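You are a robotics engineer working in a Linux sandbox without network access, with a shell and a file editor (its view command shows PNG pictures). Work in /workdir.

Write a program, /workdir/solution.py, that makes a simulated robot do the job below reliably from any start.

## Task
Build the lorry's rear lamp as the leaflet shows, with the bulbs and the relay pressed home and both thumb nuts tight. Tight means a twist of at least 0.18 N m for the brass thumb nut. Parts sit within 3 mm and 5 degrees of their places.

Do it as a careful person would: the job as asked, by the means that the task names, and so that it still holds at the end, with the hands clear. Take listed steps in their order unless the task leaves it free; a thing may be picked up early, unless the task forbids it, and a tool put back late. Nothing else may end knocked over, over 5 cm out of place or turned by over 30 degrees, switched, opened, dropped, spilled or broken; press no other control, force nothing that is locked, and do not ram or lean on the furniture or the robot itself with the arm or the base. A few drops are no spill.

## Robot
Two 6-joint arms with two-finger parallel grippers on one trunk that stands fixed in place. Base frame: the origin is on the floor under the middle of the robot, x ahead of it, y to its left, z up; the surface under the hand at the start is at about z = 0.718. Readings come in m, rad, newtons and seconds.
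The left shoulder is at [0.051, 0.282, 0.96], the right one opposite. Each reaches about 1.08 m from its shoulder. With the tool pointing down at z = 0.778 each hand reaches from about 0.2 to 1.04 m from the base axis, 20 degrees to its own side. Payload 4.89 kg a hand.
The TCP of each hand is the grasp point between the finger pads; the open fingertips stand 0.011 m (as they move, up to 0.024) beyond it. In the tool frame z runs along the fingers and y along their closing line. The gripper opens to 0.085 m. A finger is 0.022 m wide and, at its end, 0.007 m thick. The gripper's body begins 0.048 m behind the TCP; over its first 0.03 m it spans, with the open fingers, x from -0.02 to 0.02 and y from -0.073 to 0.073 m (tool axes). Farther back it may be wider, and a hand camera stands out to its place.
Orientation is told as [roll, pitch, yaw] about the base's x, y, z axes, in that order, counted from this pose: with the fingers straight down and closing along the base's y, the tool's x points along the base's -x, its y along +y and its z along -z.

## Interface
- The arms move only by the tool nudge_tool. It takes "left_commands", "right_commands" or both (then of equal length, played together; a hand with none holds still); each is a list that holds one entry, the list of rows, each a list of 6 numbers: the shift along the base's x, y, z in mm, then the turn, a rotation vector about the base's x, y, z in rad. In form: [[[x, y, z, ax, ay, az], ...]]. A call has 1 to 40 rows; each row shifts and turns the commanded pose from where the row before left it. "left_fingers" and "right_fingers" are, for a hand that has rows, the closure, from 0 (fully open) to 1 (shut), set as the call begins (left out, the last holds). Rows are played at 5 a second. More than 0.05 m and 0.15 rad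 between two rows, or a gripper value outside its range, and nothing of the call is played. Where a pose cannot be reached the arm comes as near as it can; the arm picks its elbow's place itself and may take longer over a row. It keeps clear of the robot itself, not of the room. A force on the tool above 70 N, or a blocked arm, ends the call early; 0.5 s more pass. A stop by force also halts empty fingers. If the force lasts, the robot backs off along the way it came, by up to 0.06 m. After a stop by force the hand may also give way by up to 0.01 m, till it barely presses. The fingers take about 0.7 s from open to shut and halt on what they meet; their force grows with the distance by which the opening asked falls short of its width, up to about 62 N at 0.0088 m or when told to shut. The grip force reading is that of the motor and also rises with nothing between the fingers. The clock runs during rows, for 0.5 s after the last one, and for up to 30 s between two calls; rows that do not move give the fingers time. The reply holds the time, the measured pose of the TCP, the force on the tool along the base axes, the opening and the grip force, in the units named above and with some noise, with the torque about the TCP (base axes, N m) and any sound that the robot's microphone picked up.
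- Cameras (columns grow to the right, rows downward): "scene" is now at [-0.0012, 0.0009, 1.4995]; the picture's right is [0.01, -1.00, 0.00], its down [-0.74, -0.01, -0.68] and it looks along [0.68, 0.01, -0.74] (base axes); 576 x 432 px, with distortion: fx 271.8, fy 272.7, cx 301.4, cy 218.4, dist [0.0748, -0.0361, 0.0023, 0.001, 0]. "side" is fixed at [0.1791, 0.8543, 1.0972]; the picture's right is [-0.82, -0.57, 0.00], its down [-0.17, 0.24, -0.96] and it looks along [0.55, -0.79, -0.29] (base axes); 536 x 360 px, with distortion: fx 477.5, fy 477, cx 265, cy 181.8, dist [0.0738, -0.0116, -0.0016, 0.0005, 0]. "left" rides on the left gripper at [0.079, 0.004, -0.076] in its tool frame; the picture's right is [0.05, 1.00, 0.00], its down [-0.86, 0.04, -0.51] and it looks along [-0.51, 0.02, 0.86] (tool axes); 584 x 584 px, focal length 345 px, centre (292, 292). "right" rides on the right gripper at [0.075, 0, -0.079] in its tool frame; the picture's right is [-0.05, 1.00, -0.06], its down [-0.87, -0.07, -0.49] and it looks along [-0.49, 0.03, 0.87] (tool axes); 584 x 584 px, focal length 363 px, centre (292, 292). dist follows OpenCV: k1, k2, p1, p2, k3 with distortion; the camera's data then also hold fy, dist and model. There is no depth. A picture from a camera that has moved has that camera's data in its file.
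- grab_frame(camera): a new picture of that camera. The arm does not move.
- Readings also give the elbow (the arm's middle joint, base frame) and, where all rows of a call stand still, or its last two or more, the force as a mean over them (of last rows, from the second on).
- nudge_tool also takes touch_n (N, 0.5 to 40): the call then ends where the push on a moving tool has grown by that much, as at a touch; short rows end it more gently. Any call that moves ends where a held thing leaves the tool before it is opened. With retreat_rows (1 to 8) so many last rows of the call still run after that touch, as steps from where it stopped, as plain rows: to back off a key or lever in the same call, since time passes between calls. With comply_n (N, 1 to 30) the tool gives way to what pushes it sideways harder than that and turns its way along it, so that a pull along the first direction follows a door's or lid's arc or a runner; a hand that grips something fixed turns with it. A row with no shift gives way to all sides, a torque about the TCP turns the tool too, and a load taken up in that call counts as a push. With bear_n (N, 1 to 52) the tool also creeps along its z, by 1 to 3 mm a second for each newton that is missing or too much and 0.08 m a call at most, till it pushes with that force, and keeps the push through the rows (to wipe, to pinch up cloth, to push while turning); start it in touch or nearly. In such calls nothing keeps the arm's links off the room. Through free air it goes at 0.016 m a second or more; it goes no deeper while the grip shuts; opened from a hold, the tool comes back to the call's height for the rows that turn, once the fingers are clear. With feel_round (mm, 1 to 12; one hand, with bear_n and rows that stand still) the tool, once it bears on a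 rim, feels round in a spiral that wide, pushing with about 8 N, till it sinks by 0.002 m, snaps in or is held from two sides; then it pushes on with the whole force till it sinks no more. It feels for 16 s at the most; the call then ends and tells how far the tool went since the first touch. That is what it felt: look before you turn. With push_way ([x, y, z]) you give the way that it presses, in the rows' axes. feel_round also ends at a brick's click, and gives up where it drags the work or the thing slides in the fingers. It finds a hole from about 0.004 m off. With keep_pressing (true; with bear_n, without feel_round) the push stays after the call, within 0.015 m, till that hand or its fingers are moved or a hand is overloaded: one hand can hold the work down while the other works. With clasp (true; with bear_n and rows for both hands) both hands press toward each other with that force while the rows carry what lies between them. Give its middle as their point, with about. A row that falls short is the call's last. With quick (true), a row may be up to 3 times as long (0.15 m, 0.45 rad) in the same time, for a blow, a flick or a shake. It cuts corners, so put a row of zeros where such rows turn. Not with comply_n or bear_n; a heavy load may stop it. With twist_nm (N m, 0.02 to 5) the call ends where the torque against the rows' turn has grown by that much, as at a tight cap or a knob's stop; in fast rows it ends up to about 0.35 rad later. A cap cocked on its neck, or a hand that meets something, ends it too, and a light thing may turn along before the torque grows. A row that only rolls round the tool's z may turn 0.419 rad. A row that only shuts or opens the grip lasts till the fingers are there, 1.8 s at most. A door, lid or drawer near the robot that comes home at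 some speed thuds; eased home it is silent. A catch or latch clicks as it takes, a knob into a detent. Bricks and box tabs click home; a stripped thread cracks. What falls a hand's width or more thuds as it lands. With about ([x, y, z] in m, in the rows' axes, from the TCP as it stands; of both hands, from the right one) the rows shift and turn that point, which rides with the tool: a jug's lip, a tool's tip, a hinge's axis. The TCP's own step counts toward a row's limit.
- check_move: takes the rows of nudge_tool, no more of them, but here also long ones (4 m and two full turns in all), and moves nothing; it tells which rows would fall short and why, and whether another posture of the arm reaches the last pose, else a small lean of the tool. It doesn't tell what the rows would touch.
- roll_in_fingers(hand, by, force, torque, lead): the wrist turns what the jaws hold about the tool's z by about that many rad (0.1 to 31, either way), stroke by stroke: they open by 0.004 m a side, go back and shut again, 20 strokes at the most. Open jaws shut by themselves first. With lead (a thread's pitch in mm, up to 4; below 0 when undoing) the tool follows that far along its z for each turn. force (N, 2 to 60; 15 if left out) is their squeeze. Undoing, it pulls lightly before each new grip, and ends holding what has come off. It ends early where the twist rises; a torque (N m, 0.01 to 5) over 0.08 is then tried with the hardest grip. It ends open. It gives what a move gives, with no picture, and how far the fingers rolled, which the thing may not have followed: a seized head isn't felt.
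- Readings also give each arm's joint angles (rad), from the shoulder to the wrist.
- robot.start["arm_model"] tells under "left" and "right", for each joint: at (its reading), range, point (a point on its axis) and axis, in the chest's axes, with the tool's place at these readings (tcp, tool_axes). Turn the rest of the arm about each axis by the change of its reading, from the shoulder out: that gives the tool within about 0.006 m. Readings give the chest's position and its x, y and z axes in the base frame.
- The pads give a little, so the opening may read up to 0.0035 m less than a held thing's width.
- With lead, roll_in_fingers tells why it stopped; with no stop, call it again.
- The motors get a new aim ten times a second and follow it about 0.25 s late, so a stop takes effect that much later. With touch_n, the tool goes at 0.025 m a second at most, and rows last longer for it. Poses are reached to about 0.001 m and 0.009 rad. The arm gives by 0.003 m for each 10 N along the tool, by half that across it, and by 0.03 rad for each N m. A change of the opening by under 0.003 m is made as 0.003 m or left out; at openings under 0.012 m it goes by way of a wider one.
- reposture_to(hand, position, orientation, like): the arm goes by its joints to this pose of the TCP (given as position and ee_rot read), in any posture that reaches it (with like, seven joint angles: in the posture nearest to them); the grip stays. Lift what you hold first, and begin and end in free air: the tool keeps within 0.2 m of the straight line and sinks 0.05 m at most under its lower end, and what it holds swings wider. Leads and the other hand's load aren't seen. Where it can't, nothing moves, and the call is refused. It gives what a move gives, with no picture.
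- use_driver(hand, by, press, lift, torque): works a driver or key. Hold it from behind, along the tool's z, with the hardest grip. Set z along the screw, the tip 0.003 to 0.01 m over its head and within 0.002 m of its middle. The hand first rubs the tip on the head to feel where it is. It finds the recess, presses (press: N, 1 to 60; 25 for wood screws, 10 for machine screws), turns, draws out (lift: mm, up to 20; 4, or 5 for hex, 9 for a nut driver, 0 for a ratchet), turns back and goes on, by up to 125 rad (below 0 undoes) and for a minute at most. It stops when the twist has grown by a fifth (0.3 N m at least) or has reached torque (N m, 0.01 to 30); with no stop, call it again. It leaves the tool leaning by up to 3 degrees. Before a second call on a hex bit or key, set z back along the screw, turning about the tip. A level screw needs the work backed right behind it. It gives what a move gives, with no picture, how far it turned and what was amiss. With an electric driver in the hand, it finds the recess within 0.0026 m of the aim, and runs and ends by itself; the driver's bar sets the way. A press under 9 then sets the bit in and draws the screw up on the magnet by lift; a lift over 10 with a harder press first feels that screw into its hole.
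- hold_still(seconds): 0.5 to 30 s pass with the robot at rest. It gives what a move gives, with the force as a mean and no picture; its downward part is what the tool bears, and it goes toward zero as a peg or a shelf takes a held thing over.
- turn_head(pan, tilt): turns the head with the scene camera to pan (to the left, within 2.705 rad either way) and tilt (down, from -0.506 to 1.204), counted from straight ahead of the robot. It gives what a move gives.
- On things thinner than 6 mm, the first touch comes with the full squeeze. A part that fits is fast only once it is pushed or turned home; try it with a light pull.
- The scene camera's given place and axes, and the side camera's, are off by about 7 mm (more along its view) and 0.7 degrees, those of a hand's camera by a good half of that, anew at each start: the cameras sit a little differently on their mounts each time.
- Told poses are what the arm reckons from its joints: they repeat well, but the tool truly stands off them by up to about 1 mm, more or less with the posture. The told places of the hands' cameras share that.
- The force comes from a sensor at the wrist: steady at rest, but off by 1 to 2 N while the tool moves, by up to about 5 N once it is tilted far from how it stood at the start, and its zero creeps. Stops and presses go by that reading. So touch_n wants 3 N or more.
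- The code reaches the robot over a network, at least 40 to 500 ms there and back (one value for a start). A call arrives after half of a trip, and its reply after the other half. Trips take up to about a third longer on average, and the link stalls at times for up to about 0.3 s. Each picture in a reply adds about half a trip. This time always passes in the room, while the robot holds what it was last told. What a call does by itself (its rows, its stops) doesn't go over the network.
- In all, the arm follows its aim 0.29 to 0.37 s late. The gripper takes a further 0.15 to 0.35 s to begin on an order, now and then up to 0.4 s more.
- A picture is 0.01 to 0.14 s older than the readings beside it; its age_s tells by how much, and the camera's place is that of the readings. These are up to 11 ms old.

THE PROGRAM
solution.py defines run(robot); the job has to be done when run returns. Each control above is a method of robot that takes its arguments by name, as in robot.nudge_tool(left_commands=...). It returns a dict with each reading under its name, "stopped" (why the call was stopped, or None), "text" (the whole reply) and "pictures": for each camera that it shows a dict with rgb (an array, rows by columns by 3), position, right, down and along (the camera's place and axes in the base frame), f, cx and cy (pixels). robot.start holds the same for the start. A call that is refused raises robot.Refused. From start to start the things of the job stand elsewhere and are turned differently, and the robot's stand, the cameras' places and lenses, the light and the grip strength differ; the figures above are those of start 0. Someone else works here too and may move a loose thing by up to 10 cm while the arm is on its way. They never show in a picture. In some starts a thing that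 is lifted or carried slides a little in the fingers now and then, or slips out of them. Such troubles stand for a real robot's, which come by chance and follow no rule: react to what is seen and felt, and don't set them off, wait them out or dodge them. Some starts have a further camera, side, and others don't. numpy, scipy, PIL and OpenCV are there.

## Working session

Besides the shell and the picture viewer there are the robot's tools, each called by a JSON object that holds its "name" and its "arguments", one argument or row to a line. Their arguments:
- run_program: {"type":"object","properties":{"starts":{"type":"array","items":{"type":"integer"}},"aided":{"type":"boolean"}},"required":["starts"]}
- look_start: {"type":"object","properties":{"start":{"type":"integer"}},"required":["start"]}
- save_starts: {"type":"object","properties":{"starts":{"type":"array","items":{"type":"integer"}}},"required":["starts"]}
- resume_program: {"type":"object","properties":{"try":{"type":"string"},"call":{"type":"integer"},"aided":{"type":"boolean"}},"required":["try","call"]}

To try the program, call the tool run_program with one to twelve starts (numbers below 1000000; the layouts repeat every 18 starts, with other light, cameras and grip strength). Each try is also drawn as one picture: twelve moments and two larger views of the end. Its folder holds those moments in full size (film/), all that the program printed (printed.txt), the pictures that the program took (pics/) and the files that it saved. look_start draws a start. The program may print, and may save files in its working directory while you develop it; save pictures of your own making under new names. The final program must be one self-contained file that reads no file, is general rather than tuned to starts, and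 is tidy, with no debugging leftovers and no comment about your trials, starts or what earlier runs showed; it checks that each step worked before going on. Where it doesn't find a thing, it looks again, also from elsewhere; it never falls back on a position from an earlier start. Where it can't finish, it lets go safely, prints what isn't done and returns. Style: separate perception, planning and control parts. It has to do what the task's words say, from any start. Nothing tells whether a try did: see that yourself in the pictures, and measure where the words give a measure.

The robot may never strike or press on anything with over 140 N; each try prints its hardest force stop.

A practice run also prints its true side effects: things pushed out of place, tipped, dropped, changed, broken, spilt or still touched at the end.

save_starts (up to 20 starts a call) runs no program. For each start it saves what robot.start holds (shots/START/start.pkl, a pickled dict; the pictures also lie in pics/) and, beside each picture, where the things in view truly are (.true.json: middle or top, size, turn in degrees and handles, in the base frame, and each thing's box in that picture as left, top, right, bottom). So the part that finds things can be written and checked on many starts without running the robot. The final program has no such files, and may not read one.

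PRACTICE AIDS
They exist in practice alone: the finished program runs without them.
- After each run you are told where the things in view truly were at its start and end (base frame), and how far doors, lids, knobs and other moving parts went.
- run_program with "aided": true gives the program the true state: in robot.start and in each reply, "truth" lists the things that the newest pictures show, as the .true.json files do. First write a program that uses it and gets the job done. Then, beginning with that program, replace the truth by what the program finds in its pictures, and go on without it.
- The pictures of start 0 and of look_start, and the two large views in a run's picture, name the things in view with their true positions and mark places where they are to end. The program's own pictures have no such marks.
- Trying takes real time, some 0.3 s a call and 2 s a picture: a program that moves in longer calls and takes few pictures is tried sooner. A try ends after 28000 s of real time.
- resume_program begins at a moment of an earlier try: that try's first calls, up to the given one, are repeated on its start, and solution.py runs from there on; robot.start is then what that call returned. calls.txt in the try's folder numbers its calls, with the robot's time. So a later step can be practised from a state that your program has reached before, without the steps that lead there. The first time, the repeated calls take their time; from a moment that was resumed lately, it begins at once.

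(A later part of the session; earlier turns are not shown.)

```bash
cd /workdir && cat src/c_edges.py src/d_site.py
```

```text
# ======================================================================================
# Perception: pictures and the fitting of shapes to their edges
# ======================================================================================

def sample(image, uv):
    """Bilinear look-up at pixel places of any array shape; zero outside the image."""
    places = np.ascontiguousarray(uv, np.float32).reshape(-1, 2)
    count = len(places)
    places = np.pad(places, ((0, -count % 1024 or 1024 * (count == 0)), (0, 0)))
    values = cv2.remap(image, places.reshape(-1, 1024, 2), None, cv2.INTER_LINEAR)
    return values.reshape((-1,) + image.shape[2:])[:count].reshape(np.shape(uv)[:-1] + image.shape[2:])


def blur(image, sigma):
    return cv2.GaussianBlur(image, (0, 0), sigma) if sigma else image


def edge_field(rgb):
    """Sharp edges as (cos 2a, sin 2a) of their normal's angle a, near length 1 whatever their contrast."""
    r, g, b = np.moveaxis(rgb.astype(np.float32), 2, 0)
    xx = xy = yy = 0
    for channel in ((r + g + b) / 3, (r - b) / 2, (2 * g - r - b) / 4):
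        band = blur(channel, 0.9) - 0.8 * blur(channel, 3.0)
        gx, gy = (cv2.Scharr(band, cv2.CV_32F, i, 1 - i) / 32 for i in (1, 0))
        grain = np.hypot(np.percentile(np.hypot(gx, gy)[:len(gx) // 2], 40), 0.15) ** 2
        xx, xy, yy = xx + gx * gx / grain, xy + gx * gy / grain, yy + gy * gy / grain
    strength = (xx + yy).astype(np.float32)
    peak = cv2.dilate(strength, cv2.getStructuringElement(cv2.MORPH_ELLIPSE, (5, 5)))
    return (np.dstack([xx - yy, 2 * xy]) / (peak + 30)[..., None]).astype(np.float32)


class View:
    """One picture with its camera. `clear` is 1 where the hand's own fingers don't hide the room."""

    def __init__(self, picture, mount_error=Pose(), tool=None, opening=None):
        self.rgb = np.ascontiguousarray(picture["rgb"])
        axes = np.array([picture["right"], picture["down"], picture["along"]], float).T
        self.told = Pose(picture["position"], Rotation.from_matrix(axes).as_matrix())
        self.eye = self.told @ mount_error
        self.f = np.array([picture["f"], picture.get("fy", picture["f"])], float)
        self.centre = np.array([picture["cx"], picture["cy"]]) - 0.5
        self.distortion = picture.get("dist")
        self.tool, self.opening = tool, opening
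        self.clear = np.zeros(self.rgb.shape[:2], np.uint8)
        self._edges = {}
        self.mask_hand()

    def mask_hand(self):
        self.clear[3:-3, 3:-3] = 1
        if self.tool is not None:
            for piece in hand_pieces(self.opening):
                self.hide(self.tool.to_world(piece))

    def hide(self, points):
        """Leaves out the part of the picture that the hull of these points covers."""
        points = points[self.depth(points) > 0.01]
        if len(points) > 2:
            hull = cv2.convexHull(np.clip(self.project(points), -9000, 9000).round().astype(np.int32))
            cv2.fillConvexPoly(self.clear, hull, 0)

    def depth(self, points):
        return (points - self.eye.p) @ self.eye.z

    def project(self, points):
        q = self.eye.to_local(points)
        xy = q[..., :2] / np.maximum(q[..., 2:], 1e-4)
        if self.distortion is not None:
            r2 = np.minimum((xy * xy).sum(-1, keepdims=True), 2.5)
            xy = xy * (1 + self.distortion[0] * r2 + self.distortion[1] * r2 * r2)
        return xy * self.f + self.centre

    def sees(self, points):
        return sample(self.clear, self.project(points)) > 0

    def colours(self, points):
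        return sample(self.rgb, self.project(points)).astype(np.float32)

    def edges(self, spread=0.0):
        if spread not in self._edges:
            self._edges[spread] = (blur(self.edges(), spread) * np.float32(np.hypot(1, spread)) if spread
                                   else edge_field(self.rgb))
        return self._edges[spread]


class Outline:
    """The visible edges of a shape in one view: points in the room, their pixels and picture normals."""

    def __init__(self, shape, pose, view, spacing=2.5, whole=False):
        local, along = shape.edge_points(pose, view, spacing)
        points = pose.to_world(local)
        uv = view.project(points)
        tangent = unit(view.project(pose.to_world(local + 1e-4 * along)) - uv)
        keep = np.full(len(uv), True) if whole else sample(view.clear, uv) > 0
        self.view, self.share = view, keep.mean() if len(keep) else 0.0
        self.points, self.uv = points[keep], uv[keep]
        self.normal = tangent[keep][:, ::-1] * [1, -1]
        nx, ny = self.normal.T
        self.code = np.stack([nx * nx - ny * ny, 2 * nx * ny], -1).astype(np.float32)

    def evidence(self, uv, spread=0.0):
        return (sample(self.view.edges(spread), uv) * self.code).sum(-1)

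    def support(self, evidence):
        """The mean evidence in the direction of edge that has the least, so that stripes don't pass for a part."""
        weights = np.exp(2 * self.code @ ring(1, 0, count=6)[:-1, :2].T).astype(np.float32)
        return (evidence @ (weights / weights.sum(0))).min(-1)

    def pull(self):
        """Pixels along the normal for each metre that a point moves along the base axes."""
        eye = self.view.eye
        q = eye.to_local(self.points)
        n = self.normal * self.view.f
        return np.column_stack([n, -(n * q[:, :2]).sum(1) / q[:, 2]]) / q[:, 2:] @ eye.R.T


def match(shape, pose, views):
    """How well the pictures' edges bear the shape out, from about 0 to 1."""
    lines = [line for line in (Outline(shape, pose, view) for view in views) if line.share > 0.25]
    if not lines:
        return 0.0
    scores = [line.support(line.evidence(line.uv)) for line in lines]
    return float(np.average(scores, weights=[line.share for line in lines]))


def explained(shape, pose, views):
    """How much of the pictures' edges the shape accounts for."""
    return sum((line.evidence(line.uv) - 0.15).sum() for line in (Outline(shape, pose, view) for view in views))


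def scan(shape, pose, views, shifts, spread=1.0, spacing=5.0):
    """The match for each of many small shifts of the pose."""
    total, weight = np.zeros(len(shifts)), np.full(len(shifts), 0.2)
    for view in views:
        line = Outline(shape, pose, view, spacing, whole=True)
        if len(line.uv):
            slopes = np.array([view.project(line.points + MM * axis) - line.uv for axis in np.eye(3)]) / MM
            uv = (shifts.astype(np.float32) @ slopes.reshape(3, -1).astype(np.float32)).reshape(len(shifts), -1, 2)
            uv += line.uv.astype(np.float32)
            seen = sample(view.clear, uv)
            total += line.support(line.evidence(uv, spread) * seen)
            weight += seen.mean(1)
    return total / weight


def freedoms(shifts=(), turns=()):
    """Ways in which a fit may move a pose; each vector's length is how far it is expected to."""
    return np.array([np.r_[v, 0, 0, 0] for v in shifts] + [np.r_[0, 0, 0, v] for v in turns], float).T


def solve_on_edges(lines, jacobian, state, window):
    """One robust step for unknowns with unit priors: each outline point goes to its likeliest edge."""
    offsets = np.arange(-2.5 * window - 1, 2.5 * window + 1.1, 1.0)
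    profile = np.hstack([line.evidence(line.uv + offsets[:, None, None] * line.normal) for line in lines]).T
    before, here, after = profile[:, :-2], profile[:, 1:-1], profile[:, 2:]
    height = np.where((here >= before) & (here > after) & (here > 0.1), here, 0)
    place = offsets[1:-1] + np.clip(0.5 * (after - before) / np.maximum(2 * here - before - after, 1e-6), -0.5, 0.5)
    rows, step = np.arange(len(profile)), np.zeros(len(state))
    for width in window * np.array([1.0, 0.8, 0.6, 0.5]):
        miss = place - (jacobian @ step)[:, None]
        liking = height / (1 + (miss / width) ** 2)
        best = liking.argmax(1)
        weighted = jacobian.T * liking[rows, best] ** 2 / (1 + window ** 2)
        step = np.linalg.solve(weighted @ jacobian + np.eye(len(state)), weighted @ place[rows, best] - state)
    return step


def fit(shape, pose, views, free, windows=(3.0, 2.0, 1.3, 1.0), about=None):
    """Moves the pose within its freedoms until the outline lies on the edges. Gives the pose and its match."""
    start, state = pose, np.zeros(free.shape[1])
    about = pose.to_world(shape.middle) if about is None else about
    for window in windows:
        lines = [line for line in (Outline(shape, pose, view) for view in views) if len(line.uv) > 8]
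        if not lines:
            return pose, 0.0
        pulls, points = np.vstack([line.pull() for line in lines]), np.vstack([line.points for line in lines])
        jacobian = np.hstack([pulls, np.cross(points - about - (free @ state)[:3], pulls)]) @ free
        state = state + solve_on_edges(lines, jacobian, state, window)
        twist = free @ state
        pose = start.turned(turn(twist[3:]), about).shifted(twist[:3])
    return pose, match(shape, pose, views)


def lattice(*reaches):
    """All sums of steps along the given (direction, reach, step) triples."""
    runs = [np.outer(np.arange(-int(reach / step), int(reach / step) + 1) * step, way) for way, reach, step in reaches]
    total = np.zeros((1, 3))
    for run_ in runs:
        total = (total[:, None] + run_[None]).reshape(-1, 3)
    return total


def likeliest(shape, guesses, views, shifts, spread=1.0, spacing=5.0):
    """Each guess at its best shift, the best match first."""
    scans = [(scan(shape, guess, views, shifts, spread, spacing), guess) for guess in guesses]
    return [guess.shifted(shifts[scores.argmax()]) for scores, guess in sorted(scans, key=lambda found: -found[0].max())]


def search(shape, guesses, views, shifts, free, spread=1.0, spacing=5.0):
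    """Scans round each guess, fits the best few and gives the best pose with its match."""
    fits = [fit(shape, pose, views, free(pose) if callable(free) else free)
            for pose in likeliest(shape, guesses, views, shifts, spread, spacing)[:3]]
    return max(fits, key=lambda found: found[1])


# ======================================================================================
# Perception: the housing, and the hand cameras' true mounts
# ======================================================================================

def floor_grid(frame, xs, ys, step):
    """Points of a level grid in a frame, as an image with the frame's y along its rows."""
    x, y = np.meshgrid(np.arange(*xs, step), np.arange(*ys, step))
    return frame.to_world(np.stack([x, y, np.zeros_like(x)], -1))


def spot_housing(view, height):
    """The dark housing on its wooden board in a wide picture: a rough pose and how well it matches."""
    step, best = 0.004, (None, -1.0)
    local = floor_grid(Pose(), (-0.42, 0.42), (-0.14, 0.2), step) / (0.97 * MM)

    def within(box):
        return ((local[..., :2] > [box[0][0], box[1][0]]) & (local[..., :2] < [box[0][1], box[1][1]])).all(-1)

    pattern = np.dstack([within(BOARD) & ~within(PLATE), ~within(PLATE)]).astype(np.float32)
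    for yaw in np.arange(-120, -59, 1.5) * DEG:
        frame = Pose((0.7, 0, height), turn(EZ * yaw))
        grid = floor_grid(frame, (-0.8, 0.8), (-0.45, 0.5), step)
        red, green, blue = np.moveaxis(np.log(view.colours(grid) + 25), 2, 0)
        warm = np.clip(2 * (red - blue - np.median(red - blue)), 0, 1)
        light = np.clip(1 + 2 * (green - np.median(green)), 0, 1)
        scores = cv2.matchTemplate(np.dstack([warm, light]), pattern, cv2.TM_CCOEFF_NORMED)
        _, score, _, (column, row) = cv2.minMaxLoc(scores)
        if score > best[1]:
            best = Pose(grid[row, column] + frame.R @ [0.42, 0.14, 0], frame.R), score
    return best


def housing_in(view, kit, guess, reach):
    """The housing as one picture alone shows it."""
    ray = unit(guess.p - view.eye.p)
    guesses = [guess.turned(turn(EZ * yaw * DEG)).shifted(ray * depth * MM)
               for yaw in (-3, -1.5, 0, 1.5, 3) for depth in range(-30, 31, 6)]
    shifts = lattice((guess.x, reach, 2.5 * MM), (guess.y, reach, 2.5 * MM))
    pose, _ = search(kit.housing, guesses, [view], shifts, freedoms(0.02 * np.eye(3), 0.03 * np.eye(3)),
                     spread=2.5, spacing=12)
    return fit(kit.housing, pose, [view], freedoms(0.02 * np.eye(3), 0.03 * np.eye(3)))


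def calibrate(views, guess):
    """Finds the one camera mount, housing pose and kit scale that explain all pictures of the housing.

    Gives the mount's error, the pose, the scale and each picture's match.
    """
    kit = Kit(0.97)
    sigma = np.r_[[0.01] * 3, [0.02] * 3, [0.1] * 3, 0.2, 0.1]

    def unpack(state):
        v = state * sigma
        return Pose(v[:3], turn(v[3:6])), guess.turned(turn(EZ * v[9])).shifted(v[6:9]), kit.scale * (1 + v[10])

    def misses(state, lines, drawn):
        mount, pose, scale = unpack(state)
        for view in views:
            view.eye = view.told @ mount
        return np.concatenate([((line.view.project(pose.to_world(points * scale)) - line.uv) * line.normal).sum(1)
                               for line, points in zip(lines, drawn)])

    alone = [(view, *housing_in(view, kit, guess, 0.04)) for view in views]
    alone = [(Outline(kit.housing, pose, view, 10), pose) for view, pose, score in alone if score > 0.4]
    if len(alone) < 4:
        return Pose(), guess, kit.scale, np.zeros(len(views))
    drawn = [pose.to_local(line.points) / kit.scale for line, pose in alone]
    state = np.zeros(len(sigma))
    for loss in ("soft_l1", "cauchy"):
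        state = optimize.least_squares(misses, state, args=([line for line, _ in alone], drawn), loss=loss).x
    for window in (3.0, 2.0, 1.3, 1.0, None):
        mount, pose, scale = unpack(state)
        shape = Kit(scale).housing
        for view in views:
            view.eye = view.told @ mount
            view.mask_hand()
        if window:
            lines = [Outline(shape, pose, view) for view in views]
            drawn = [pose.to_local(line.points) / scale for line in lines]
            jacobian = np.column_stack([misses(state + 1e-4 * way, lines, drawn) / 1e-4 for way in np.eye(len(state))])
            state = state + solve_on_edges(lines, jacobian, state, window)
    return mount, pose, scale, np.array([match(shape, pose, [view]) for view in views])


class Place:
    """Where a part comes to rest. The other figures are heights above that pose.

    The part enters its seat at `rim`, is safely in below `inside`, is let go at `release` and is fast at `home`.
    The bezel meets a second rim at `ledge`.
    """

    def __init__(self, pose, rim=0.01, inside=0.05, release=0.0, home=0.0, ledge=None):
        self.pose, self.rim, self.inside, self.release, self.home, self.ledge = pose, rim, inside, release, home, ledge

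    def at(self, height):
        return self.pose.shifted(EZ * height)


class Site:
    """The table as far as it is known: the board, the housing on it, the things round them and the kit's parts."""

    def __init__(self, frame, kit):
        self.frame, self.housing, self.kit = frame, frame, kit
        self.parts = ([Part(kit.bezel)] + [Part(kit.lens, colour) for colour in LENS_COLOURS] + [Part(kit.relay, "blue")]
                      + [Part(kind) for kind in [kit.reflector] * 3 + [kit.nut] * 2 + [kit.bulb] * 3])
        behind_board = self.at(0, BOARD[1][1], TABLE[2][1]) @ Pose(R=turn(EX * LEAFLET_SLOPE))
        self.others = [Solid.box(((-280, 280), (0, 330), (-200, 0)), MM).placed(behind_board)]
        self.bench = [Solid.box(box, kit.mm).placed(frame) for box in [TABLE, BOARD, RACK, POCKET_BLOCK] + RIBS]
        self.body = ([Solid.box(box, kit.mm) for box in (PLATE, RELAY_BLOCK)]
                     + [Solid.cylinder(10.4, (0, SOCKET_TOP), kit.mm, at) for at in SOCKETS]
                     + [Solid.cylinder(3, (0, STUD_TOP), kit.mm, at) for at in STUDS])

        def seats(spots, rest, **heights):
            return [Place(self.at(*spot, rest), **{name: (z - rest) * kit.mm for name, z in heights.items()})
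                    for spot in spots]

        self.seats = {kit.reflector: seats(SOCKETS, 0, rim=SOCKET_TOP, inside=11),
                      kit.bulb: seats(SOCKETS, 2.5, rim=SOCKET_TOP, inside=7.5, release=10, home=0.5),
                      kit.lens: seats(SOCKETS, 0, rim=26, inside=16),
                      kit.bezel: seats(SOCKETS[1:2], 4, rim=56, ledge=STUD_TOP, inside=9),
                      kit.nut: seats(STUDS, 20.7, rim=STUD_TOP, inside=24.5, home=14),
                      kit.relay: seats([RELAY_SOCKET], 15.5, rim=RELAY_SEAT + BLADES, inside=17.6, home=RELAY_SEAT + 0.5)}
        self.holders = {kit.bulb: [self.at(*hole, -12) for hole in RACK_HOLES], kit.relay: [self.at(*POCKET)]}
        self.cradle = self.at(0, np.mean(RIBS[0][1]), RIBS[0][2][1])

    def move_housing(self, pose):
        """Notes the housing's new pose, and moves its seats and what is in them along."""
        motion, self.housing = pose @ self.housing.inverse(), pose
        for thing in itertools.chain(*self.seats.values(), (part for part in self.parts if part.seated)):
            thing.pose = motion @ thing.pose

    def sockets(self, kind):
        """The poses at which something holds a part of this kind upright."""
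        seated = [seat.at(height) for seat in self.seats[kind] for height in {0, seat.home}]
        return self.holders.get(kind, []) + seated

    def at(self, x, y, z=0):
        """The pose at these millimetres of the kit's drawing."""
        return Pose(self.frame.to_world(np.r_[x, y, z] * self.kit.mm), self.frame.R)

    def floor(self, points):
        """The points of the table, the board or the housing's plate that lie under these."""
        height = self.at(0, 0, TABLE[2][1]).p[2]
        for frame, (xs, ys, zs) in ((self.frame, BOARD), (self.housing, PLATE)):
            q = frame.to_local(points)[..., :2] / self.kit.mm
            over = ((q > (xs[0], ys[0])) & (q < (xs[1], ys[1]))).all(-1)
            height = np.where(over, frame.p[2] + zs[1] * self.kit.mm, height)
        return flat(points) + height[..., None] * EZ

    def obstacles(self, without=None):
        return Obstacles(self.bench + self.others + [solid.placed(self.housing) for solid in self.body]
                         + [solid for part in self.parts if part is not without for solid in part.solids()])

    def skyline(self):
        """Obstacles that hold wherever the loose parts are."""
        return Obstacles(self.others + [Solid.box((*TABLE[:2], (-100, 56)), self.kit.mm).placed(self.frame)])


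def housing_near(site, views, reach):
    """The housing's pose if the pictures show it within about this reach of where it last was, or else None."""
    for view, part in itertools.product(views, site.parts):
        for solid in part.solids() if part.seated else ():
            view.hide(solid.corners())
    pose, free = site.housing, freedoms([0.005 * EX, 0.005 * EY], [0.03 * EZ])
    for span, step, spread in ((reach, 0.003, 2.5), (0.006, 0.001, 1.0)):
        guesses = [pose.turned(turn(yaw)) for yaw in lattice((EZ, 4 * span, 8 * step))]
        shifts = lattice((EX, span, step), (EY, span, step))
        pose, score = search(site.kit.housing, guesses, views, shifts, free, spread, 5 * spread)
    return pose if score > 0.45 else None


def find_leaflet(site, views):
    """The leaflet on its stand behind the board, as a solid."""
    sheet = Shape(MM, [], [(oblong(0, 150, 210, 150, 0), EZ)], (0, 100, 0))
    foot = site.at(0, BOARD[1][1] + 30)
    guesses = [foot @ Pose(R=turn(EZ * yaw * DEG) @ turn(EX * LEAFLET_SLOPE)) for yaw in range(-8, 9)]
    free = freedoms([0.01 * EX, 0.01 * EY], [0.02 * EZ])
    pose, _ = search(sheet, guesses, views, lattice((foot.x, 0.08, 0.004), (foot.y, 0.04, 0.003)), free, 2.0, 15)
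    return Solid.box(((-215, 215), (-10, 310), (-200, 5)), MM).placed(pose)


def find_cloth(site, view):
    """The teal cloth that lies beside the board, as slices: low ones to its hem and high ones within."""
    step = 0.012
    grid = floor_grid(site.at(0, 0, TABLE[2][1]), (-0.8, 0.8), (-0.35, 0.35), step)
    red, green, blue = np.moveaxis(np.log(view.colours(grid + 0.015 * EZ) + 10), 2, 0)
    teal = (green - red - np.median(green - red) > 0.25) & (np.abs(green - blue - np.median(green - blue)) < 0.25)
    inward = ndimage.distance_transform_edt(ndimage.binary_opening(ndimage.binary_closing(teal), iterations=2))
    solids = []
    for inset, height in ((0, 0.025), (2, 0.065)):
        for row, columns in ndimage.find_objects(ndimage.label(inward > inset, [[0] * 3, [1] * 3, [0] * 3])[0]):
            cells = grid[row, columns][0]
            solids.append(Solid(Pose(cells.mean(0), site.frame.R), (len(cells) * step / 2, step / 2, height)))
    return solids
```

```bash
cd /workdir && cat src/e_parts.py
```

```text
# ======================================================================================
# Perception: the loose parts
# ======================================================================================

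CONVINCING = {"reflector": 0.19, "bulb": 0.16, "lens": 0.25, "bezel": 0.25, "thumb nut": 0.3, "relay": 0.2}


class Part:
    """One part of the kit: its kind, its colour if that matters, and its pose (None while that isn't known)."""

    def __init__(self, kind, colour=None):
        self.kind, self.colour = kind, colour
        self.pose, self.seated = None, False

    middle = property(lambda self: self.kind.middle(self.pose))

    def solids(self):
        return [solid.placed(self.pose, 0 if self.seated else MM) for solid in self.kind.body] if self.pose else []

    def is_in(self, seat):
        skews = [norm(rotvec_of(self.pose.R.T @ (seat.pose @ spin).R)) for spin in self.kind.spins]
        skew = angle_between(self.pose.z, EZ) if self.kind.is_round else min(skews)
        off = self.middle - self.kind.middle(seat.pose)
        return norm(flat(off)) < 3 * MM and seat.home - 2.5 * MM < off[2] < 3 * MM and skew < 5 * DEG


def best_views(views, point, radius, count, obstacles=None):
    """Those views that show this point and what lies round it, the nearest and steepest first."""
    def shows(view):
        if view.depth(point) < 0.05 or not view.sees(point):
            return False
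        sight = point + np.arange(0.012, 0.16, 0.008)[:, None] * unit(view.eye.p - point)
        return obstacles is None or obstacles.distances(sight).min() > 0

    def merit(view):
        way = view.eye.p - point
        return view.sees(point + ring(radius, 0, count=12)).mean() ** 2 * unit(way)[2] / norm(way)

    return list(itertools.islice(filter(shows, sorted(views, key=merit, reverse=True)), count))


def mask_lenses(site, part, view):
    """Leaves the fitted lenses out of a view, as far as they stand taller than this part."""
    top = part.pose.to_world(part.kind.points)[:, 2].max()
    for lens in site.parts:
        if lens.seated and lens.kind is site.kit.lens and top < lens.pose.p[2] + lens.kind.height:
            view.hide(np.maximum(lens.solids()[-1].corners(), (-np.inf, -np.inf, top)))
    return view


def colour_at(point, reach, views):
    """The name of the colour that the pictures show round this point."""
    points = point + lattice(*[(axis, reach, 0.45 * reach) for axis in (EX, EY, EZ)])
    pixels = np.vstack([view.colours(points)[view.sees(points)] for view in views] + [np.zeros((1, 3))])
    hue, saturation, _ = cv2.cvtColor(np.float32([[np.median(pixels, axis=0)]]), cv2.COLOR_RGB2HSV)[0, 0]
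    if 190 < hue < 270 and saturation > 0.25:
        return "blue"
    if saturation < 0.48:
        return "white"
    return "amber" if 14 < hue < 70 else "other" if 70 <= hue < 330 else "red"


def has_colour(kit, part, pose, views):
    """Whether a part at this pose shows its own colour. A nut is brass on its top or its flank; a bulb's cap is not."""
    if part.kind not in (kit.nut, kit.bulb):
        return part.colour in (None, colour_at(part.kind.middle(pose), 0.007, views))
    middle = kit.nut.middle(pose)
    on_top = any(colour_at(middle, 0.005, [view]) == "amber" for view in views)
    flanks = [(middle + 13 * kit.mm * unit(flat(view.eye.p - middle)), view) for view in views]
    on_flank = any(colour_at(flank, 0.002, [view]) == "amber" for flank, view in flanks)
    return on_top or on_flank if part.kind is kit.nut else not on_top


def along_stripes(kit, pose, views, turns):
    """Turns a bulb about its globe until its axis runs along the streaks of light on its cap."""
    across, up = np.meshgrid(np.arange(-6.5, 6.6, 0.25), np.arange(4, 16.1, 0.25))
    turns, start, state = np.array(turns).T, pose, np.zeros(len(turns))
    for _ in range(3):
        normal, right = np.eye(len(state)), -state
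        for view in views:
            front = unit(np.cross(pose.z, np.cross(view.eye.p - pose.p, pose.z)))
            side = np.cross(front, pose.z)
            points = pose.p + kit.mm * np.dstack([across, np.sqrt(7.6 ** 2 - across ** 2), up]) @ [side, front, pose.z]
            if view.sees(points).all() and abs(unit(view.eye.p - pose.p) @ pose.z) < 0.8:
                rise, slope = (g[3:-3, 3:-3] for g in np.gradient(blur(view.colours(points).mean(2), 1.5)))
                skew = -(rise * slope).sum() / ((slope * slope).sum() + 1)
                weight = min(60 * (slope * slope).sum() / (((rise + skew * slope) ** 2).sum() + 1), 4000)
                effect = front @ turns
                normal, right = normal + weight * np.outer(effect, effect), right + weight * skew * effect
        state = state + np.linalg.solve(normal, right)
        pose = start.turned(turn(turns @ state), kit.bulb.middle(start))
    return pose


def tumbling(kind, pose):
    """The axes about which a part's turning shows."""
    return [pose.x, pose.y] if kind.is_round else [pose.x, pose.y, pose.z]


def loose(kind, pose):
    return freedoms(0.004 * np.eye(3), [0.15 * axis for axis in tumbling(kind, pose)])


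def is_possible(site, kind, pose):
    """Whether a part at this pose is neither sunk into the bench nor one of those that are fitted already."""
    points = pose.to_world(kind.points[kind.points[:, 2] > -MM])
    twins = [other for other in site.parts if other.seated and other.kind is kind]
    return ((points - site.floor(points))[:, 2].min() > -6 * MM
            and all(norm(twin.middle - kind.middle(pose)) > 0.012 for twin in twins))


def fit_part(kit, kind, pose, views, shifts, turns):
    pose, score = fit(kind.shape, pose, views, freedoms(shifts, turns))
    if kind is kit.bulb and len(turns):
        pose, _ = fit(kit.globe, along_stripes(kit, pose, views, turns), views, freedoms(shifts), (2.0, 1.3, 1.0))
    return pose, score


def refine(site, kind, pose, views):
    """Fits a part from a near guess; where it is all but flat on the surface or in a socket, it is taken to be so."""
    kit = site.kit
    pose, score = fit_part(kit, kind, pose, views, 0.005 * np.eye(3), [0.15 * axis for axis in tumbling(kind, pose)])
    middle = kind.middle(pose)
    if kind.is_round:
        tilt = min(kind.tilts, key=lambda t: abs(t * DEG - angle_between(pose.z, EZ))) * DEG
        onto = swing(pose.z, heading(bearing(pose.z)) * np.sin(tilt) + EZ * np.cos(tilt))
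    else:
        onto = swing(max(np.vstack([pose.R.T, -pose.R.T]), key=lambda axis: axis[2]), EZ)
    tidy = [Pose(socket.p, swing(pose.z, EZ) @ pose.R) for socket in site.sockets(kind) if pose.z[2] > 0.8]
    tidy += [kind.resting(onto @ pose.R, site.floor(middle))] * int(norm(rotvec_of(onto)) < (10 if kind is kit.bulb else 25) * DEG)
    for level in tidy:
        if norm(kind.middle(level) - middle) < 6 * MM:
            turns = [] if kind.is_round and abs(level.z[2]) > 0.99 else [0.15 * EZ]
            level, level_score = fit_part(kit, kind, level, views, [0.004 * EX, 0.004 * EY], turns)
            if level_score > (0.6 if kind is kit.bulb else 0.82) * score:
                return level, level_score
    return pose, score


def blades_seen(kit, pose, view):
    """The evidence for the relay's blades, as far as its case doesn't hide them."""
    line = Outline(kit.blades, pose, view)
    case = cv2.convexHull(view.project(pose.to_world(kit.relay.shape.solids[0])).astype(np.float32))[:, 0]
    hidden = inside_hull(case, line.uv, -3) & (pose.to_local(view.eye.p)[2] > 0)
    return (line.evidence(line.uv, 1.0) - 0.15)[~hidden & (pose.to_local(line.points)[:, 2] < -MM)].sum()


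def label_seen(kit, pose, view):
    """The evidence for the short and the long line of print on the relay's top."""
    top = floor_grid(Pose(EZ * RELAY_TOP), (-12, 12.1), (-8, 8.1), 0.5)
    x, y, points = top[..., 0], top[..., 1], pose.to_world(top * kit.mm)
    if unit(view.eye.p - points[0, 0]) @ pose.z < 0.35 or not view.sees(points).all():
        return 0.0
    lines = np.float32((np.abs(np.abs(y) - 2.5) < 1.6) & (np.abs(x) < np.where(y > 0, 4.5, 10)))
    likeness = cv2.matchTemplate(blur(view.colours(points)[..., 0], 1.5), blur(lines, 1.5)[3:-3, 3:-3], cv2.TM_CCOEFF_NORMED)
    return 100 * (max(likeness.max(), 0.4) - 0.6)


def right_way_round(site, pose, views):
    """Turns the relay's all but cubic case the way that its blades and label show. Gives its pose and match."""
    kit = site.kit

    def merit(at):
        points = at.to_world(kit.relay.points)
        sunk = max(0, (site.floor(points) - points)[:, 2].max() / MM - 3)
        return sum(blades_seen(kit, at, view) + label_seen(kit, at, view) for view in views) - 5 * sunk - norm(at.R - pose.R)

    ways = [pose.turned(pose.R @ way @ pose.R.T, kit.relay.middle(pose))
            for way in Rotation.create_group("O").as_matrix()]
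    return max((refine(site, kit.relay, way, views) for way in ways), key=lambda found: merit(found[0]))


def pin_down(site, kind, guess, views):
    """Fits a part from a rough guess, also where it leans on an edge. Gives its pose and match."""
    about, starts = kind.middle(guess), [guess]
    leans = [heading(angle) * 14 * DEG for angle in np.arange(8) * np.pi / 4]
    if kind is site.kit.bulb:
        leans = [EZ * yaw * DEG for yaw in range(20, 360, 20)]
        starts.append(guess.turned(turn(cross(EZ, guess.z) * 18 * DEG), about))
    elif kind is site.kit.bezel:
        leans = lattice((EZ, 2.5 * DEG, 1.2 * DEG), (guess.y, 10 * DEG, 3.2 * DEG))
        starts = [guess.shifted(guess.x * x * site.kit.mm) for x, _ in SOCKETS]
    guesses = starts + [start.turned(turn(lean), about) for start in starts for lean in leans]
    ray = unit(views[0].eye.p - about)
    shifts = lattice((EX, 4.6 * MM, 1.5 * MM), (EY, 4.6 * MM, 1.5 * MM), (ray, 0.0121, 0.003))
    pose, _ = search(kind.shape, guesses, views, shifts, functools.partial(loose, kind))
    return refine(site, kind, pose, views)


def any_way_up(site, kind, near, views):
    """The likeliest fits of a part that lies somehow within a few centimetres of this point."""
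    turns = [turn(EZ * yaw) @ turn(EY * tilt) for tilt in np.arange(0, 181, 20) * DEG
             for yaw in np.linspace(0, 2 * np.pi, 1 + round(15 * np.sin(tilt)), endpoint=False)]
    shifts = lattice((EX, 0.025, 0.003), (EY, 0.025, 0.003), (unit(views[0].eye.p - near), 0.021, 0.005))
    guesses = likeliest(kind.shape, [Pose(near - R @ kind.shape.middle, R) for R in turns], views, shifts, 2.0, 7.0)
    guesses = [fit(kind.shape, guess, views, loose(kind, guess), (4.0, 2.5, 1.5))[0] for guess in guesses]
    guesses.sort(key=lambda guess: -explained(kind.shape, guess, views))
    end_for_end = guesses[0] @ Pose(EZ * kind.height, turn(EX * np.pi))
    return [refine(site, kind, guess, views) for guess in guesses[:6] + [end_for_end]]


def look_into(site, kind, guess, views):
    """Fits a part that may have tumbled from the guess; an unlike pose needs more evidence. Gives its pose and match."""
    def merit(found):
        as_expected = found[0].z @ guess.z > 0.85
        return is_possible(site, kind, found[0]) * explained(kind.shape, found[0], views) * (1.25 if as_expected else 1)

    fits = [pin_down(site, kind, guess, views)]
    if kind is not site.kit.bezel:
        fits += [found for found in any_way_up(site, kind, kind.middle(guess), views) if merit(found) > 1.2 * merit(fits[0])]
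    pose, score = max(fits, key=merit)
    if kind is site.kit.relay:
        pose, score = right_way_round(site, pose, views)
    return pose, score * is_possible(site, kind, pose)


def examine(site, part, views):
    """A part's pose as close views show it, or None if they don't show it near where it was thought to be."""
    kind = part.kind
    pose, score = look_into(site, kind, part.pose, [mask_lenses(site, part, view) for view in views])
    enough = (18 if kind.can_rest(pose) else 42) * (0.8 if pose.z @ part.pose.z > 0.85 else 1)
    is_seen = score > CONVINCING[kind.name] and explained(kind.shape, pose, views) > enough
    return pose if is_seen and has_colour(site.kit, part, pose, views) else None


def sightings(site, kind, views, tiles, guesses):
    """Rough poses at which the pictures may show a part of this kind, the likeliest first."""
    square = lattice((site.frame.x, 0.049, 0.003), (site.frame.y, 0.049, 0.003))
    side, found = round(len(square) ** 0.5), []
    for tile in tiles:
        shown, shifts = best_views(views, tile, 0.065, 2), site.floor(tile + square) - tile
        poses = [guess.shifted(tile) for guess in guesses]
        scores = np.array([scan(kind.shape, pose, shown, shifts, 1.8, 7.0) for pose in poses])
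        best = scores.max(0)
        peaks = (ndimage.maximum_filter(best.reshape(side, side), 11).ravel() == best) & (best > 0.04)
        found += [(best[i], poses[scores[:, i].argmax()].shifted(shifts[i])) for i in np.flatnonzero(peaks)]
    return [pose for _, pose in sorted(found, key=lambda sighting: -sighting[0])]


def shine(pose, views):
    """The contrast on a bulb's cap, from 0 to 1."""
    points = pose.to_world(lattice((EX, 0.005, 0.001), (EY, 0.005, 0.001), (EZ, 0.006, 0.002)) + 0.01 * EZ)
    dark, light = np.array([np.percentile(view.colours(points).mean(1), (8, 92)) for view in views]).T
    return float(np.median((light - dark) / (light + 10)))


def candidates(site, parts, views, tiles, thorough=False):
    """Searches the tiles for these parts, all of one kind. Gives poses, the likeliest first, with the parts they suit.

    A thorough search also finds what lies another way up or on top of something.
    """
    kit, kind, obstacles, spots, fits = site.kit, parts[0].kind, site.obstacles(), [], []
    holders = site.holders.get(kind, [])
    lifts = (0, 10, 24, 56) if thorough else (np.ptp(RIBS[0][2]) * (kind is kit.bezel),)
    tilts = kind.tilts if thorough else kind.tilts[:1]
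    rests = [rest.shifted(EZ * lift * kit.mm) for rest in kind.rests(tilts) for lift in lifts]
    for guess in holders + sightings(site, kind, views, tiles, rests):
        spot = kind.middle(guess)
        is_taken = obstacles.distances(spot[None])[0] < -2 * MM or any(norm(spot - other) < 0.012 for other in spots)
        if is_taken or (site.floor(spot)[2] > site.housing.p[2] - MM and not thorough):
            continue
        shown = best_views(views, spot, kind.radius, 3, obstacles)
        if not shown or not (kind is kit.bulb or any(has_colour(kit, part, guess, shown) for part in parts)):
            continue
        pose, score = (look_into if thorough else pin_down)(site, kind, guess, shown)
        if score > 0.8 * CONVINCING[kind.name]:
            if kind is kit.bulb:
                score = (0.5 + shine(pose, shown)) * explained(kind.shape, pose, shown) / len(shown)
            suited = [part for part in parts if has_colour(kit, part, pose, shown)]
            fits.append((score * (1 if kind.can_rest(pose) else 0.75), pose, suited))
        spots.append(spot)
        if len(spots) > len(holders) + 16:
            break
    return [(pose, suited) for _, pose, suited in sorted(fits, key=lambda found: -found[0]) if suited]


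def find_parts(site, parts, views, tiles, thorough):
    """Notes where these parts, all of one kind, are likely to be."""
    for pose, suited in candidates(site, parts, views, tiles, thorough):
        part = next((part for part in suited if not part.pose), None)
        if part and site.obstacles().distances(part.kind.middle(pose)[None])[0] > -2 * MM:
            part.pose = pose


def seen_at(kit, kind, pose, view):
    """Whether one picture shows a part within about two millimetres of this pose."""
    shape = kit.globe if kind is kit.bulb else kind.shape
    ray = unit(kind.middle(pose) - view.eye.p)
    across = unit(cross(ray, view.eye.y))
    found, score = fit(shape, pose, [view], freedoms([0.002 * across, 0.002 * cross(ray, across)]))
    return score > 0.6 * CONVINCING[kind.name] and norm(found.p - pose.p) < 2.2 * MM
```

```bash
cd /workdir && cat src/g_reach.py src/h_plans.py src/k_control.py
```

```text
# ======================================================================================
# Planning: what an arm reaches, and what is in its way
# ======================================================================================

class Arm:
    """The links of one arm, measured off the robot's own model of it."""

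    def __init__(self, model, chest):
        point, axis = chest.to_world(model["point"]), np.array(model["axis"]) @ chest.R.T
        self.shoulder = point[0]
        self.length = sum(norm(cross(point[j] - point[i], axis[1])) for i, j in ((1, 3), (3, 4)))
        self.offset = (point[5] - point[0]) @ axis[1]
        self.wrist = norm(cross(point[6] - point[5], axis[6]))
        self.hand = norm(cross(chest.to_world(model["tcp"]) - point[5], axis[5]))
        self.roll_limit = model["range"][6][1]
        self.outward = EY * np.sign(self.shoulder[1])
        self.berth = Pose((0.45, 0, 1.0) + 0.5 * self.outward, TOOL_DOWN)

    def wrist_axes(self, p, z):
        """The normal of the arm's plane, and the way from the first wrist joint to the tool's axis."""
        out = flat(p - self.hand * z - self.shoulder)
        normal = heading(bearing(out) + np.arccos(np.clip(self.offset / norm(out), -1, 1)))
        return normal, unit(cross(z, normal))

    def roll(self, tool):
        back = -self.wrist_axes(tool.p, tool.z)[1]
        return float(np.arctan2(cross(back, tool.x) @ tool.z, back @ tool.x))

    def pose(self, p, z, roll):
        x = turn(z * roll) @ -self.wrist_axes(p, z)[1]
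        return Pose(p, np.column_stack([x, cross(z, x), z]))

    def spare(self, tool):
        """How much play the arm has at this pose; below zero where it is out of reach or too near the robot."""
        normal, ahead = self.wrist_axes(tool.p, tool.z)
        span = tool.p - self.hand * tool.z - self.wrist * ahead - self.offset * normal - self.shoulder
        if abs(self.roll(tool)) > self.roll_limit - 0.2 or abs(normal @ tool.z) > 0.8:
            return -1.0
        other_hand = norm(flat(tool.p - self.berth.p * (1, -1, 1)))
        nearest = 0.15 + max(-0.7 * span[2], min(-span @ self.outward - 0.3, 0.14), 0)
        return min(self.length - 0.012 - norm(span), span[0] - nearest, other_hand - 0.24, tool.p @ self.outward + 0.38)

    def balls(self, tool):
        """The wrist and the forearm's end as rows of x, y, z, radius."""
        normal, ahead = self.wrist_axes(tool.p, tool.z)
        joint = tool.p - self.hand * tool.z - self.wrist * ahead
        centres = [joint + ahead * k for k in (-0.02, 0.04)] + [joint - self.offset * normal * k for k in (0.4, 0.8, 1.1)]
        return np.column_stack([centres, np.full(len(centres), 0.048)])

    def between(self, a, b, stride, swivel=0.12):
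        """Poses from a to b, no farther apart than stride and swivel, along which the wrist never winds up."""
        rolls, tilt = (self.roll(a), self.roll(b)), rotvec_of(swing(a.z, b.z))
        sweep = angle_between(self.wrist_axes(a.p, a.z)[0], self.wrist_axes(b.p, b.z)[0])
        count = int(max(norm(b.p - a.p) / stride, (abs(rolls[1] - rolls[0]) + 1.5 * norm(tilt) + sweep) / swivel)) + 1
        return [self.pose(a.p + t * (b.p - a.p), turn(t * tilt) @ a.z, rolls[0] + t * (rolls[1] - rolls[0]))
                for t in np.arange(1, count + 1) / count]


@functools.lru_cache(None)
def hand_balls(opening_mm):
    """The hand as rows of x, y, z, radius in tool axes: points on the fingers, balls in its body and camera."""
    sections = finger_sections(opening_mm * MM)
    at = np.r_[0, 1, 1.25, 1.5, 1.75, 2, 3, 4, 4.25, 4.5, 4.75, 5]
    slices = np.column_stack([np.interp(at, np.arange(len(sections)), column) for column in sections.T])
    rows = [(half * i, side * y, z, 0) for z, half, inner, outer in slices
            for i in (-1, -0.5, 0, 0.5, 1) for y in (inner, outer) for side in (1, -1)]
    rows += [(0, y, -0.068, 0.02) for y in (-0.02, 0, 0.02)]
    rows += [(0, 0, z, 0.044) for z in np.arange(-0.125, -0.28, -0.035)]
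    rows += [(x, y, -0.1, 0.023) for x in (0.082, 0.05, -0.04) for y in (-0.008, 0.008)]
    return np.array(rows)


def room_for(arm, tool, opening, obstacles, load=None, beside=False):
    """The least gap between the obstacles and the wrist, the hand and its load (points in tool axes).

    With `beside`, what lies wholly below the hand doesn't count.
    """
    balls = hand_balls(round(opening / MM))
    if load is not None:
        balls = np.vstack([balls, np.pad(load, ((0, 0), (0, 1)))])
    balls = np.vstack([np.column_stack([tool.to_world(balls[:, :3]), balls[:, 3]]), arm.balls(tool)])
    gaps = obstacles.distances(balls[:, :3], balls[:, 2].min() if beside else -np.inf) - balls[:, 3]
    return float(gaps.min())


def route(arm, start, goal, obstacles, opening, load=None):
    """Corners of a way up from the start, across and down to the goal: the lowest one that is clear."""
    def gap(tool):
        return room_for(arm, tool, opening, obstacles, load) if arm.spare(tool) > -0.01 else -1.0

    def raised(tool, height):
        up = tool.shifted(EZ * max(height - tool.p[2], 0))
        return up.shifted(unit(flat(arm.shoulder - up.p)) * np.clip(-1.3 * arm.spare(up), 0, 0.06))

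    at_ends, across, best = min(0.02, gap(start), gap(goal)) - 0.003, 0.012 if load is None else 0.03, (-np.inf, None)
    for drawn_in, rise in itertools.product((0, 0.12), (0, 0.025, 0.05, 0.08, 0.12, 0.18)):
        height = max(start.p[2], goal.p[2]) + rise
        corners = [raised(start, height), raised(goal, height), goal]
        if drawn_in:
            corners[1:1] = [corner.shifted(-drawn_in * EX) for corner in corners[:2]]
        up, *over, down = (min(map(gap, arm.between(a, b, 0.02, 0.2))) for a, b in zip([start] + corners, corners))
        margin = min(up - at_ends, min(over) - across, down - at_ends)
        if margin >= 0:
            return corners
        if margin > best[0]:
            best = margin, corners
    return best[1]


# ======================================================================================
# Planning: views, grips and where to put things
# ======================================================================================

def plan_view(arm, camera, site, target, distance, yaw, tilt, row):
    """A tool pose from which the hand's camera sees the target, as near to this distance, yaw and tilt as can be."""
    skyline, screens = site.skyline(), Obstacles(site.others)
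    sideways = cross(unit(flat(target - arm.shoulder)), EZ)
    choices = itertools.product((0, 8, 16, 24, 32, 40, 50), (0, 20, -20, 40, -40, 65, -65, 90, -90, 130, -130),
                                (0, 15, 30, 50, 80))
    for lean, spin, farther in sorted(choices, key=lambda choice: 2 * choice[0] + abs(choice[1]) + 0.5 * choice[2]):
        R = turn(sideways * lean * DEG) @ turn(EZ * (yaw + spin * DEG)) @ turn(tilt) @ TOOL_DOWN
        tool = Pose(target - R @ (unit(camera.R @ [0, row, 1]) * (distance + farther * MM) + camera.p), R)
        sight = np.linspace(target, tool.to_world(camera.p), 20)[5:]
        if arm.spare(tool) > 0 and room_for(arm, tool, OPEN, skyline) > 0.012 and screens.distances(sight).min() > 0.005:
            return tool
    return None


Stance = namedtuple("Stance", "cost tool opening")
Transfer = namedtuple("Transfer", "cost arm grip pick put place")


def way_up(tool):
    """The direction nearest to straight up that runs along the finger pads."""
    return unit(EZ - tool.y * tool.y[2])


def strain(arm, tool):
    """How awkward a pose is for an arm."""
    tilt = np.arccos(np.clip(-tool.z[2], -1, 1))
    spare = arm.spare(tool) if tilt < 62 * DEG and abs(tool.y[2]) < 0.5 else -1
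    if spare < 0:
        return np.inf
    return ((tilt / (40 * DEG)) ** 2 + 0.4 * (arm.roll(tool) / np.pi) ** 2 + max(0, 1 - spare / 0.03)
            + max(0, -2 * arm.outward @ tool.p))


def crowding(gap, ample):
    """The cost of a narrow gap. The fingers may brush a thing only where nothing else will do."""
    return (ample / max(gap, 1.2 * MM)) ** 2 + 8 * max(1.2 - gap / MM, 0) if gap > -1.5 * MM else np.inf


def best_stance(arm, tools, width, obstacles, shunned=()):
    """Of these tool poses round a thing of this width, the easiest and least crowded, with the opening to use."""
    best = Stance(np.inf, None, None)
    for cost, tool in sorted(((strain(arm, tool), tool) for tool in tools), key=lambda option: option[0]):
        if cost + 0.15 >= best.cost:
            break
        cost += sum(3 for other in shunned if norm(other.p - tool.p) < 0.015 and norm(other.R - tool.R) < 0.5)
        cost += crowding(room_for(arm, tool, width, obstacles), 2 * MM)
        if cost >= best.cost:
            continue
        for margin, price in ((16 * MM, 0.0), (10 * MM, 0.3), (6 * MM, 1.2)) if width else ((0, 0),):
            opening = min(width + margin, OPEN)
            beside = min(room_for(arm, tool.shifted(way_up(tool) * rise), opening, obstacles, beside=True)
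                         for rise in (0, 0.025))
            total = cost + price + crowding(beside, 5 * MM)
            if total < best.cost:
                best = Stance(total, tool, opening)
            if beside > 9 * MM:
                break
    return best


def stances(holds, kind, place, obstacles, shunned=()):
    """For each pair of arm and grip that can take or leave a part at this place, the best way to."""
    pose = place.at(place.release)
    if kind.is_round:
        pose = Pose(pose.p, turn(EZ * bearing(pose.z)) @ turn(EY * angle_between(pose.z, EZ)))
    spun = [pose @ spin for spin in kind.spins]
    found = {(arm, grip): best_stance(arm, [at @ grip.pose for at in spun], grip.width, obstacles, shunned)
             for arm, grip in holds}
    return {hold: stance for hold, stance in found.items() if stance.tool}


def transfers(picks, puts, place):
    return [Transfer(grip.cost + pick.cost + puts[arm, grip].cost, arm, grip, pick, puts[arm, grip], place)
            for (arm, grip), pick in picks.items() if (arm, grip) in puts]


def elbow_room(site, part):
    """How far a part's middle is from the nearest thing beside it."""
    if not part.pose:
        return -1.0
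    return site.obstacles(part).distances(part.middle[None], above=site.floor(part.middle)[2] + MM)[0]


def free_spots(site, part, near):
    """Roomy points of the table in front of the board, the nearest first."""
    spots = site.floor(np.array([site.at(x, y).p for x in range(-330, 331, 55) for y in (-160, -210)]))
    room = site.obstacles(part).distances(spots + 3 * MM * EZ, above=spots[0, 2] + MM)
    costs = np.linalg.norm(spots - near, axis=1) + 10 * np.maximum(0.085 - room, 0)
    return spots[np.argsort(costs)]


def stopovers(site, part):
    """Places in the open where a part can be put down for a new grip, the upright ones first."""
    kind, pose, spot = part.kind, part.pose, free_spots(site, part, part.middle)[0]
    if kind is site.kit.bezel:
        return [Place(site.cradle)]
    spin = turn(EZ * np.round(np.arctan2(pose.y[2], -pose.x[2]) / (90 * DEG)) * 90 * DEG)
    tilts = {min(kind.tilts, key=lambda tilt: abs(tilt - near)) for near in (0, 90, angle_between(pose.z, EZ) / DEG)}
    return [Place(kind.resting(rest.R @ spin, spot)) for rest in kind.rests(sorted(tilts), range(0, 360, 45))]


def plan_transfer(arms, site, part, seat, shunned=()):
    """The next leg of a part's way to its seat: straight there, or to where it can be gripped better."""
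    kind, obstacles, detour = part.kind, site.obstacles(part), 3.0
    holds = list(itertools.product(arms, kind.grips))
    picks = stances(holds, kind, Place(part.pose), obstacles, shunned)
    options = [(leg.cost, leg) for leg in transfers(picks, stances(picks, kind, seat, obstacles), seat)]
    if min((cost for cost, _ in options), default=np.inf) > 2.5 * detour:
        to_go = {hold: stance.cost for hold, stance in stances(holds, kind, seat, obstacles).items()}
        for place in stopovers(site, part):
            there = stances(holds, kind, place, obstacles)
            onward = detour + min((there[arm, grip].cost + grip.cost + to_go[arm, grip]
                                   for arm, grip in there.keys() & to_go.keys()), default=40.0)
            to_go.update({hold: min(stance.cost + onward, to_go.get(hold, np.inf)) for hold, stance in there.items()})
            options += [(leg.cost + onward, leg) for leg in transfers(picks, there, place)]
    return min(options, key=lambda option: option[0], default=(0, None))[1]


def plan_aside(arm, grip, site, part):
    """Where an arm can put down the part that it holds: at a stopover, or else just as it is held."""
    obstacles, here = site.obstacles(part), {(arm, grip): Stance(0, None, None)}
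    legs = [leg for place in stopovers(site, part)
            for leg in transfers(here, stances(here, part.kind, place, obstacles), place)]
    if not legs:
        pose = part.kind.resting(part.pose.R, free_spots(site, part, part.middle)[0])
        legs = transfers(here, {(arm, grip): Stance(0, pose @ grip.pose, min(grip.width + 0.01, OPEN))}, Place(pose))
    return min(legs, key=lambda leg: leg.cost - 5 * leg.place.pose.z[2])


def clear_of(tool, kind, pose):
    """The pose on the way up from a grip at which the fingertips are well above the part."""
    top = pose.to_world(kind.points)[:, 2].max()
    tips = tool.to_world(hand_balls(0)[:, :3])[:, 2].min()
    return tool.shifted(way_up(tool) * (top - tips + 0.016))


def wiggle(tool, depth):
    """A slow path down by this much in small loops and swivels, on which a part finds its way over a rim."""
    seconds = np.arange(1, 120) / 5
    fade = np.clip(np.minimum(seconds, seconds[-1] - seconds), 0, 1)
    x, y, yaw = fade * np.sin(2 * np.pi * seconds / np.array([[1.7], [2.3], [3.1]]))
    shifts = np.column_stack([1.5 * MM * x, 1.5 * MM * y, -depth * seconds / seconds[-1]])
    return [tool.shifted(shift).turned(turn(EZ * swivel * 0.7 * DEG)) for shift, swivel in zip(shifts, yaw)]


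# ======================================================================================
# Control
# ======================================================================================

REST = np.zeros(6)
SQUEEZE = 5 * MM
TABLE_HEIGHT = 0.72


class Mishap(Exception):
    """A move didn't go as planned; it is worth looking and trying again."""


class Trouble(Exception):
    """The job can't go on."""


class Hand:
    """Moves one arm, works its fingers and takes its pictures.

    `part` is what it holds, by `grip`, at the pose `held` in tool axes and with the fingers `width` apart.
    """

    def __init__(self, robot, side, readings):
        self.robot, self.side, self.readings = robot, side, readings
        self.arm = Arm(readings["arm_model"][side], Pose(readings["chest position"], np.array(readings["chest axes"]).T))
        self.mount_error, self.bias, self.heard = Pose(), np.zeros(3), ""
        self.part = self.grip = self.held = self.width = None
        self.aim = self.tool
        self.camera = self.tool.inverse() @ View(readings["pictures"][side]).told

    def reading(self, name):
        return np.array(self.readings[f"{self.side}_{name}"])

    @property
    def tool(self):
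        axes = Rotation.from_euler("xyz", self.reading("ee_rot")).as_matrix() @ TOOL_DOWN
        return Pose(self.reading("position") + self.bias, axes)

    opening = property(lambda self: float(self.reading("opening")))
    force = property(lambda self: self.reading("wrist_force"))
    holds = property(lambda self: self.opening > self.width - 3 * MM and self.reading("gripper_force") > 6)
    load = property(lambda self: self.held.to_world(self.part.kind.points) if self.part else None)

    def call(self, control, **arguments):
        """Runs one of the robot's controls. Gives why it stopped early, or None."""
        reply = getattr(self.robot, control)(**arguments)
        self.readings.update(reply)
        self.heard = str(reply.get("heard") or "")
        return reply["stopped"]

    def play(self, rows, opening=None, **how):
        if opening is not None:
            how[f"{self.side}_fingers"] = float(np.clip(1 - opening / OPEN, 0, 1))
        return self.call("nudge_tool", **{f"{self.side}_commands": [np.array(rows, float).tolist()]}, **how)

    def move(self, corners, stride=0.04, rest=0, **how):
        """Goes through the corners, pausing at each. Gives why it stopped early, or None."""
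        poses = [self.aim]
        for corner in corners:
            if norm(corner.p - poses[-1].p) + norm(corner.R - poses[-1].R) > 1e-6:
                poses += poses[1:][-1:]
                poses += self.arm.between(poses[-1], corner, stride, 0.3 if how.get("quick") else 0.13)
        return self.follow(poses[1:], rest, **how)

    def follow(self, path, rest=0, **how):
        """Goes through the poses of a path, five in a second. Gives why it stopped early, or None."""
        poses = [self.aim] + path
        rows = [np.r_[(b.p - a.p) / MM, rotvec_of(b.R @ a.R.T)] for a, b in zip(poses, poses[1:])] + [REST] * rest
        for first in range(0, len(rows), 40):
            stopped = self.play(rows[first:first + 40], **how)
            if stopped:
                self.aim = self.tool
                return stopped
        self.aim = poses[-1]
        return None

    def shift(self, by, **how):
        return self.move([self.aim.shifted(by)], **how)

    def settle(self):
        """Trims the arm until it stands at its aim."""
        for gain in (1.0, 0.7, 0.5):
            miss, skew = self.aim.p - self.tool.p, rotvec_of(self.aim.R @ self.tool.R.T)
            if norm(miss) < 0.6 * MM and norm(skew) < 0.008:
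                return
            row = gain * np.r_[miss / MM, skew]
            self.play([row / max(1, norm(miss) / 0.04, norm(skew) / 0.12), REST])
        if norm(self.aim.p - self.tool.p) > 4 * MM:
            self.aim = self.tool
            raise Mishap("the arm did not get there")

    def set_fingers(self, opening):
        self.play([REST] * 2, opening)
        self.play([REST])

    def look(self):
        picture = self.robot.grab_frame(camera=self.side)["pictures"][self.side]
        return View(dict(picture, position=picture["position"] + self.bias), self.mount_error, self.tool, self.opening)


class Arms:
    """Both arms, of which one works while the other waits at its berth."""

    def __init__(self, robot):
        readings = dict(robot.start)
        self.hands = [Hand(robot, side, readings) for side in ("left", "right")]
        self.skyline = Obstacles([Solid.box(((0, 2), (-2, 2), (0, TABLE_HEIGHT + 0.1)))])
        self.working = None

    def hand_of(self, arm):
        return next(hand for hand in self.hands if hand.arm is arm)

    def nearest(self, point):
        return min(self.hands, key=lambda hand: norm(hand.arm.shoulder - point) - 0.08 * (hand is self.working))

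    def park(self, hand):
        hand.move(route(hand.arm, hand.aim, hand.arm.berth, self.skyline, OPEN), 0.05, quick=True)

    def travel(self, hand, goal, obstacles, opening=None):
        """Takes a hand round the obstacles to a pose, gently if it holds something."""
        if self.working not in (None, hand):
            self.park(self.working)
        self.working = hand
        corners = route(hand.arm, hand.aim, goal, obstacles, max(hand.opening, opening or 0), hand.load)
        if hand.part:
            stopped = hand.move(corners, 0.03, rest=1)
        else:
            stopped = hand.move(corners, 0.05, rest=1, opening=opening, quick=True)
        if stopped:
            raise Mishap(stopped)
        if norm(hand.tool.p - goal.p) > 6 * MM:
            hand.settle()
```

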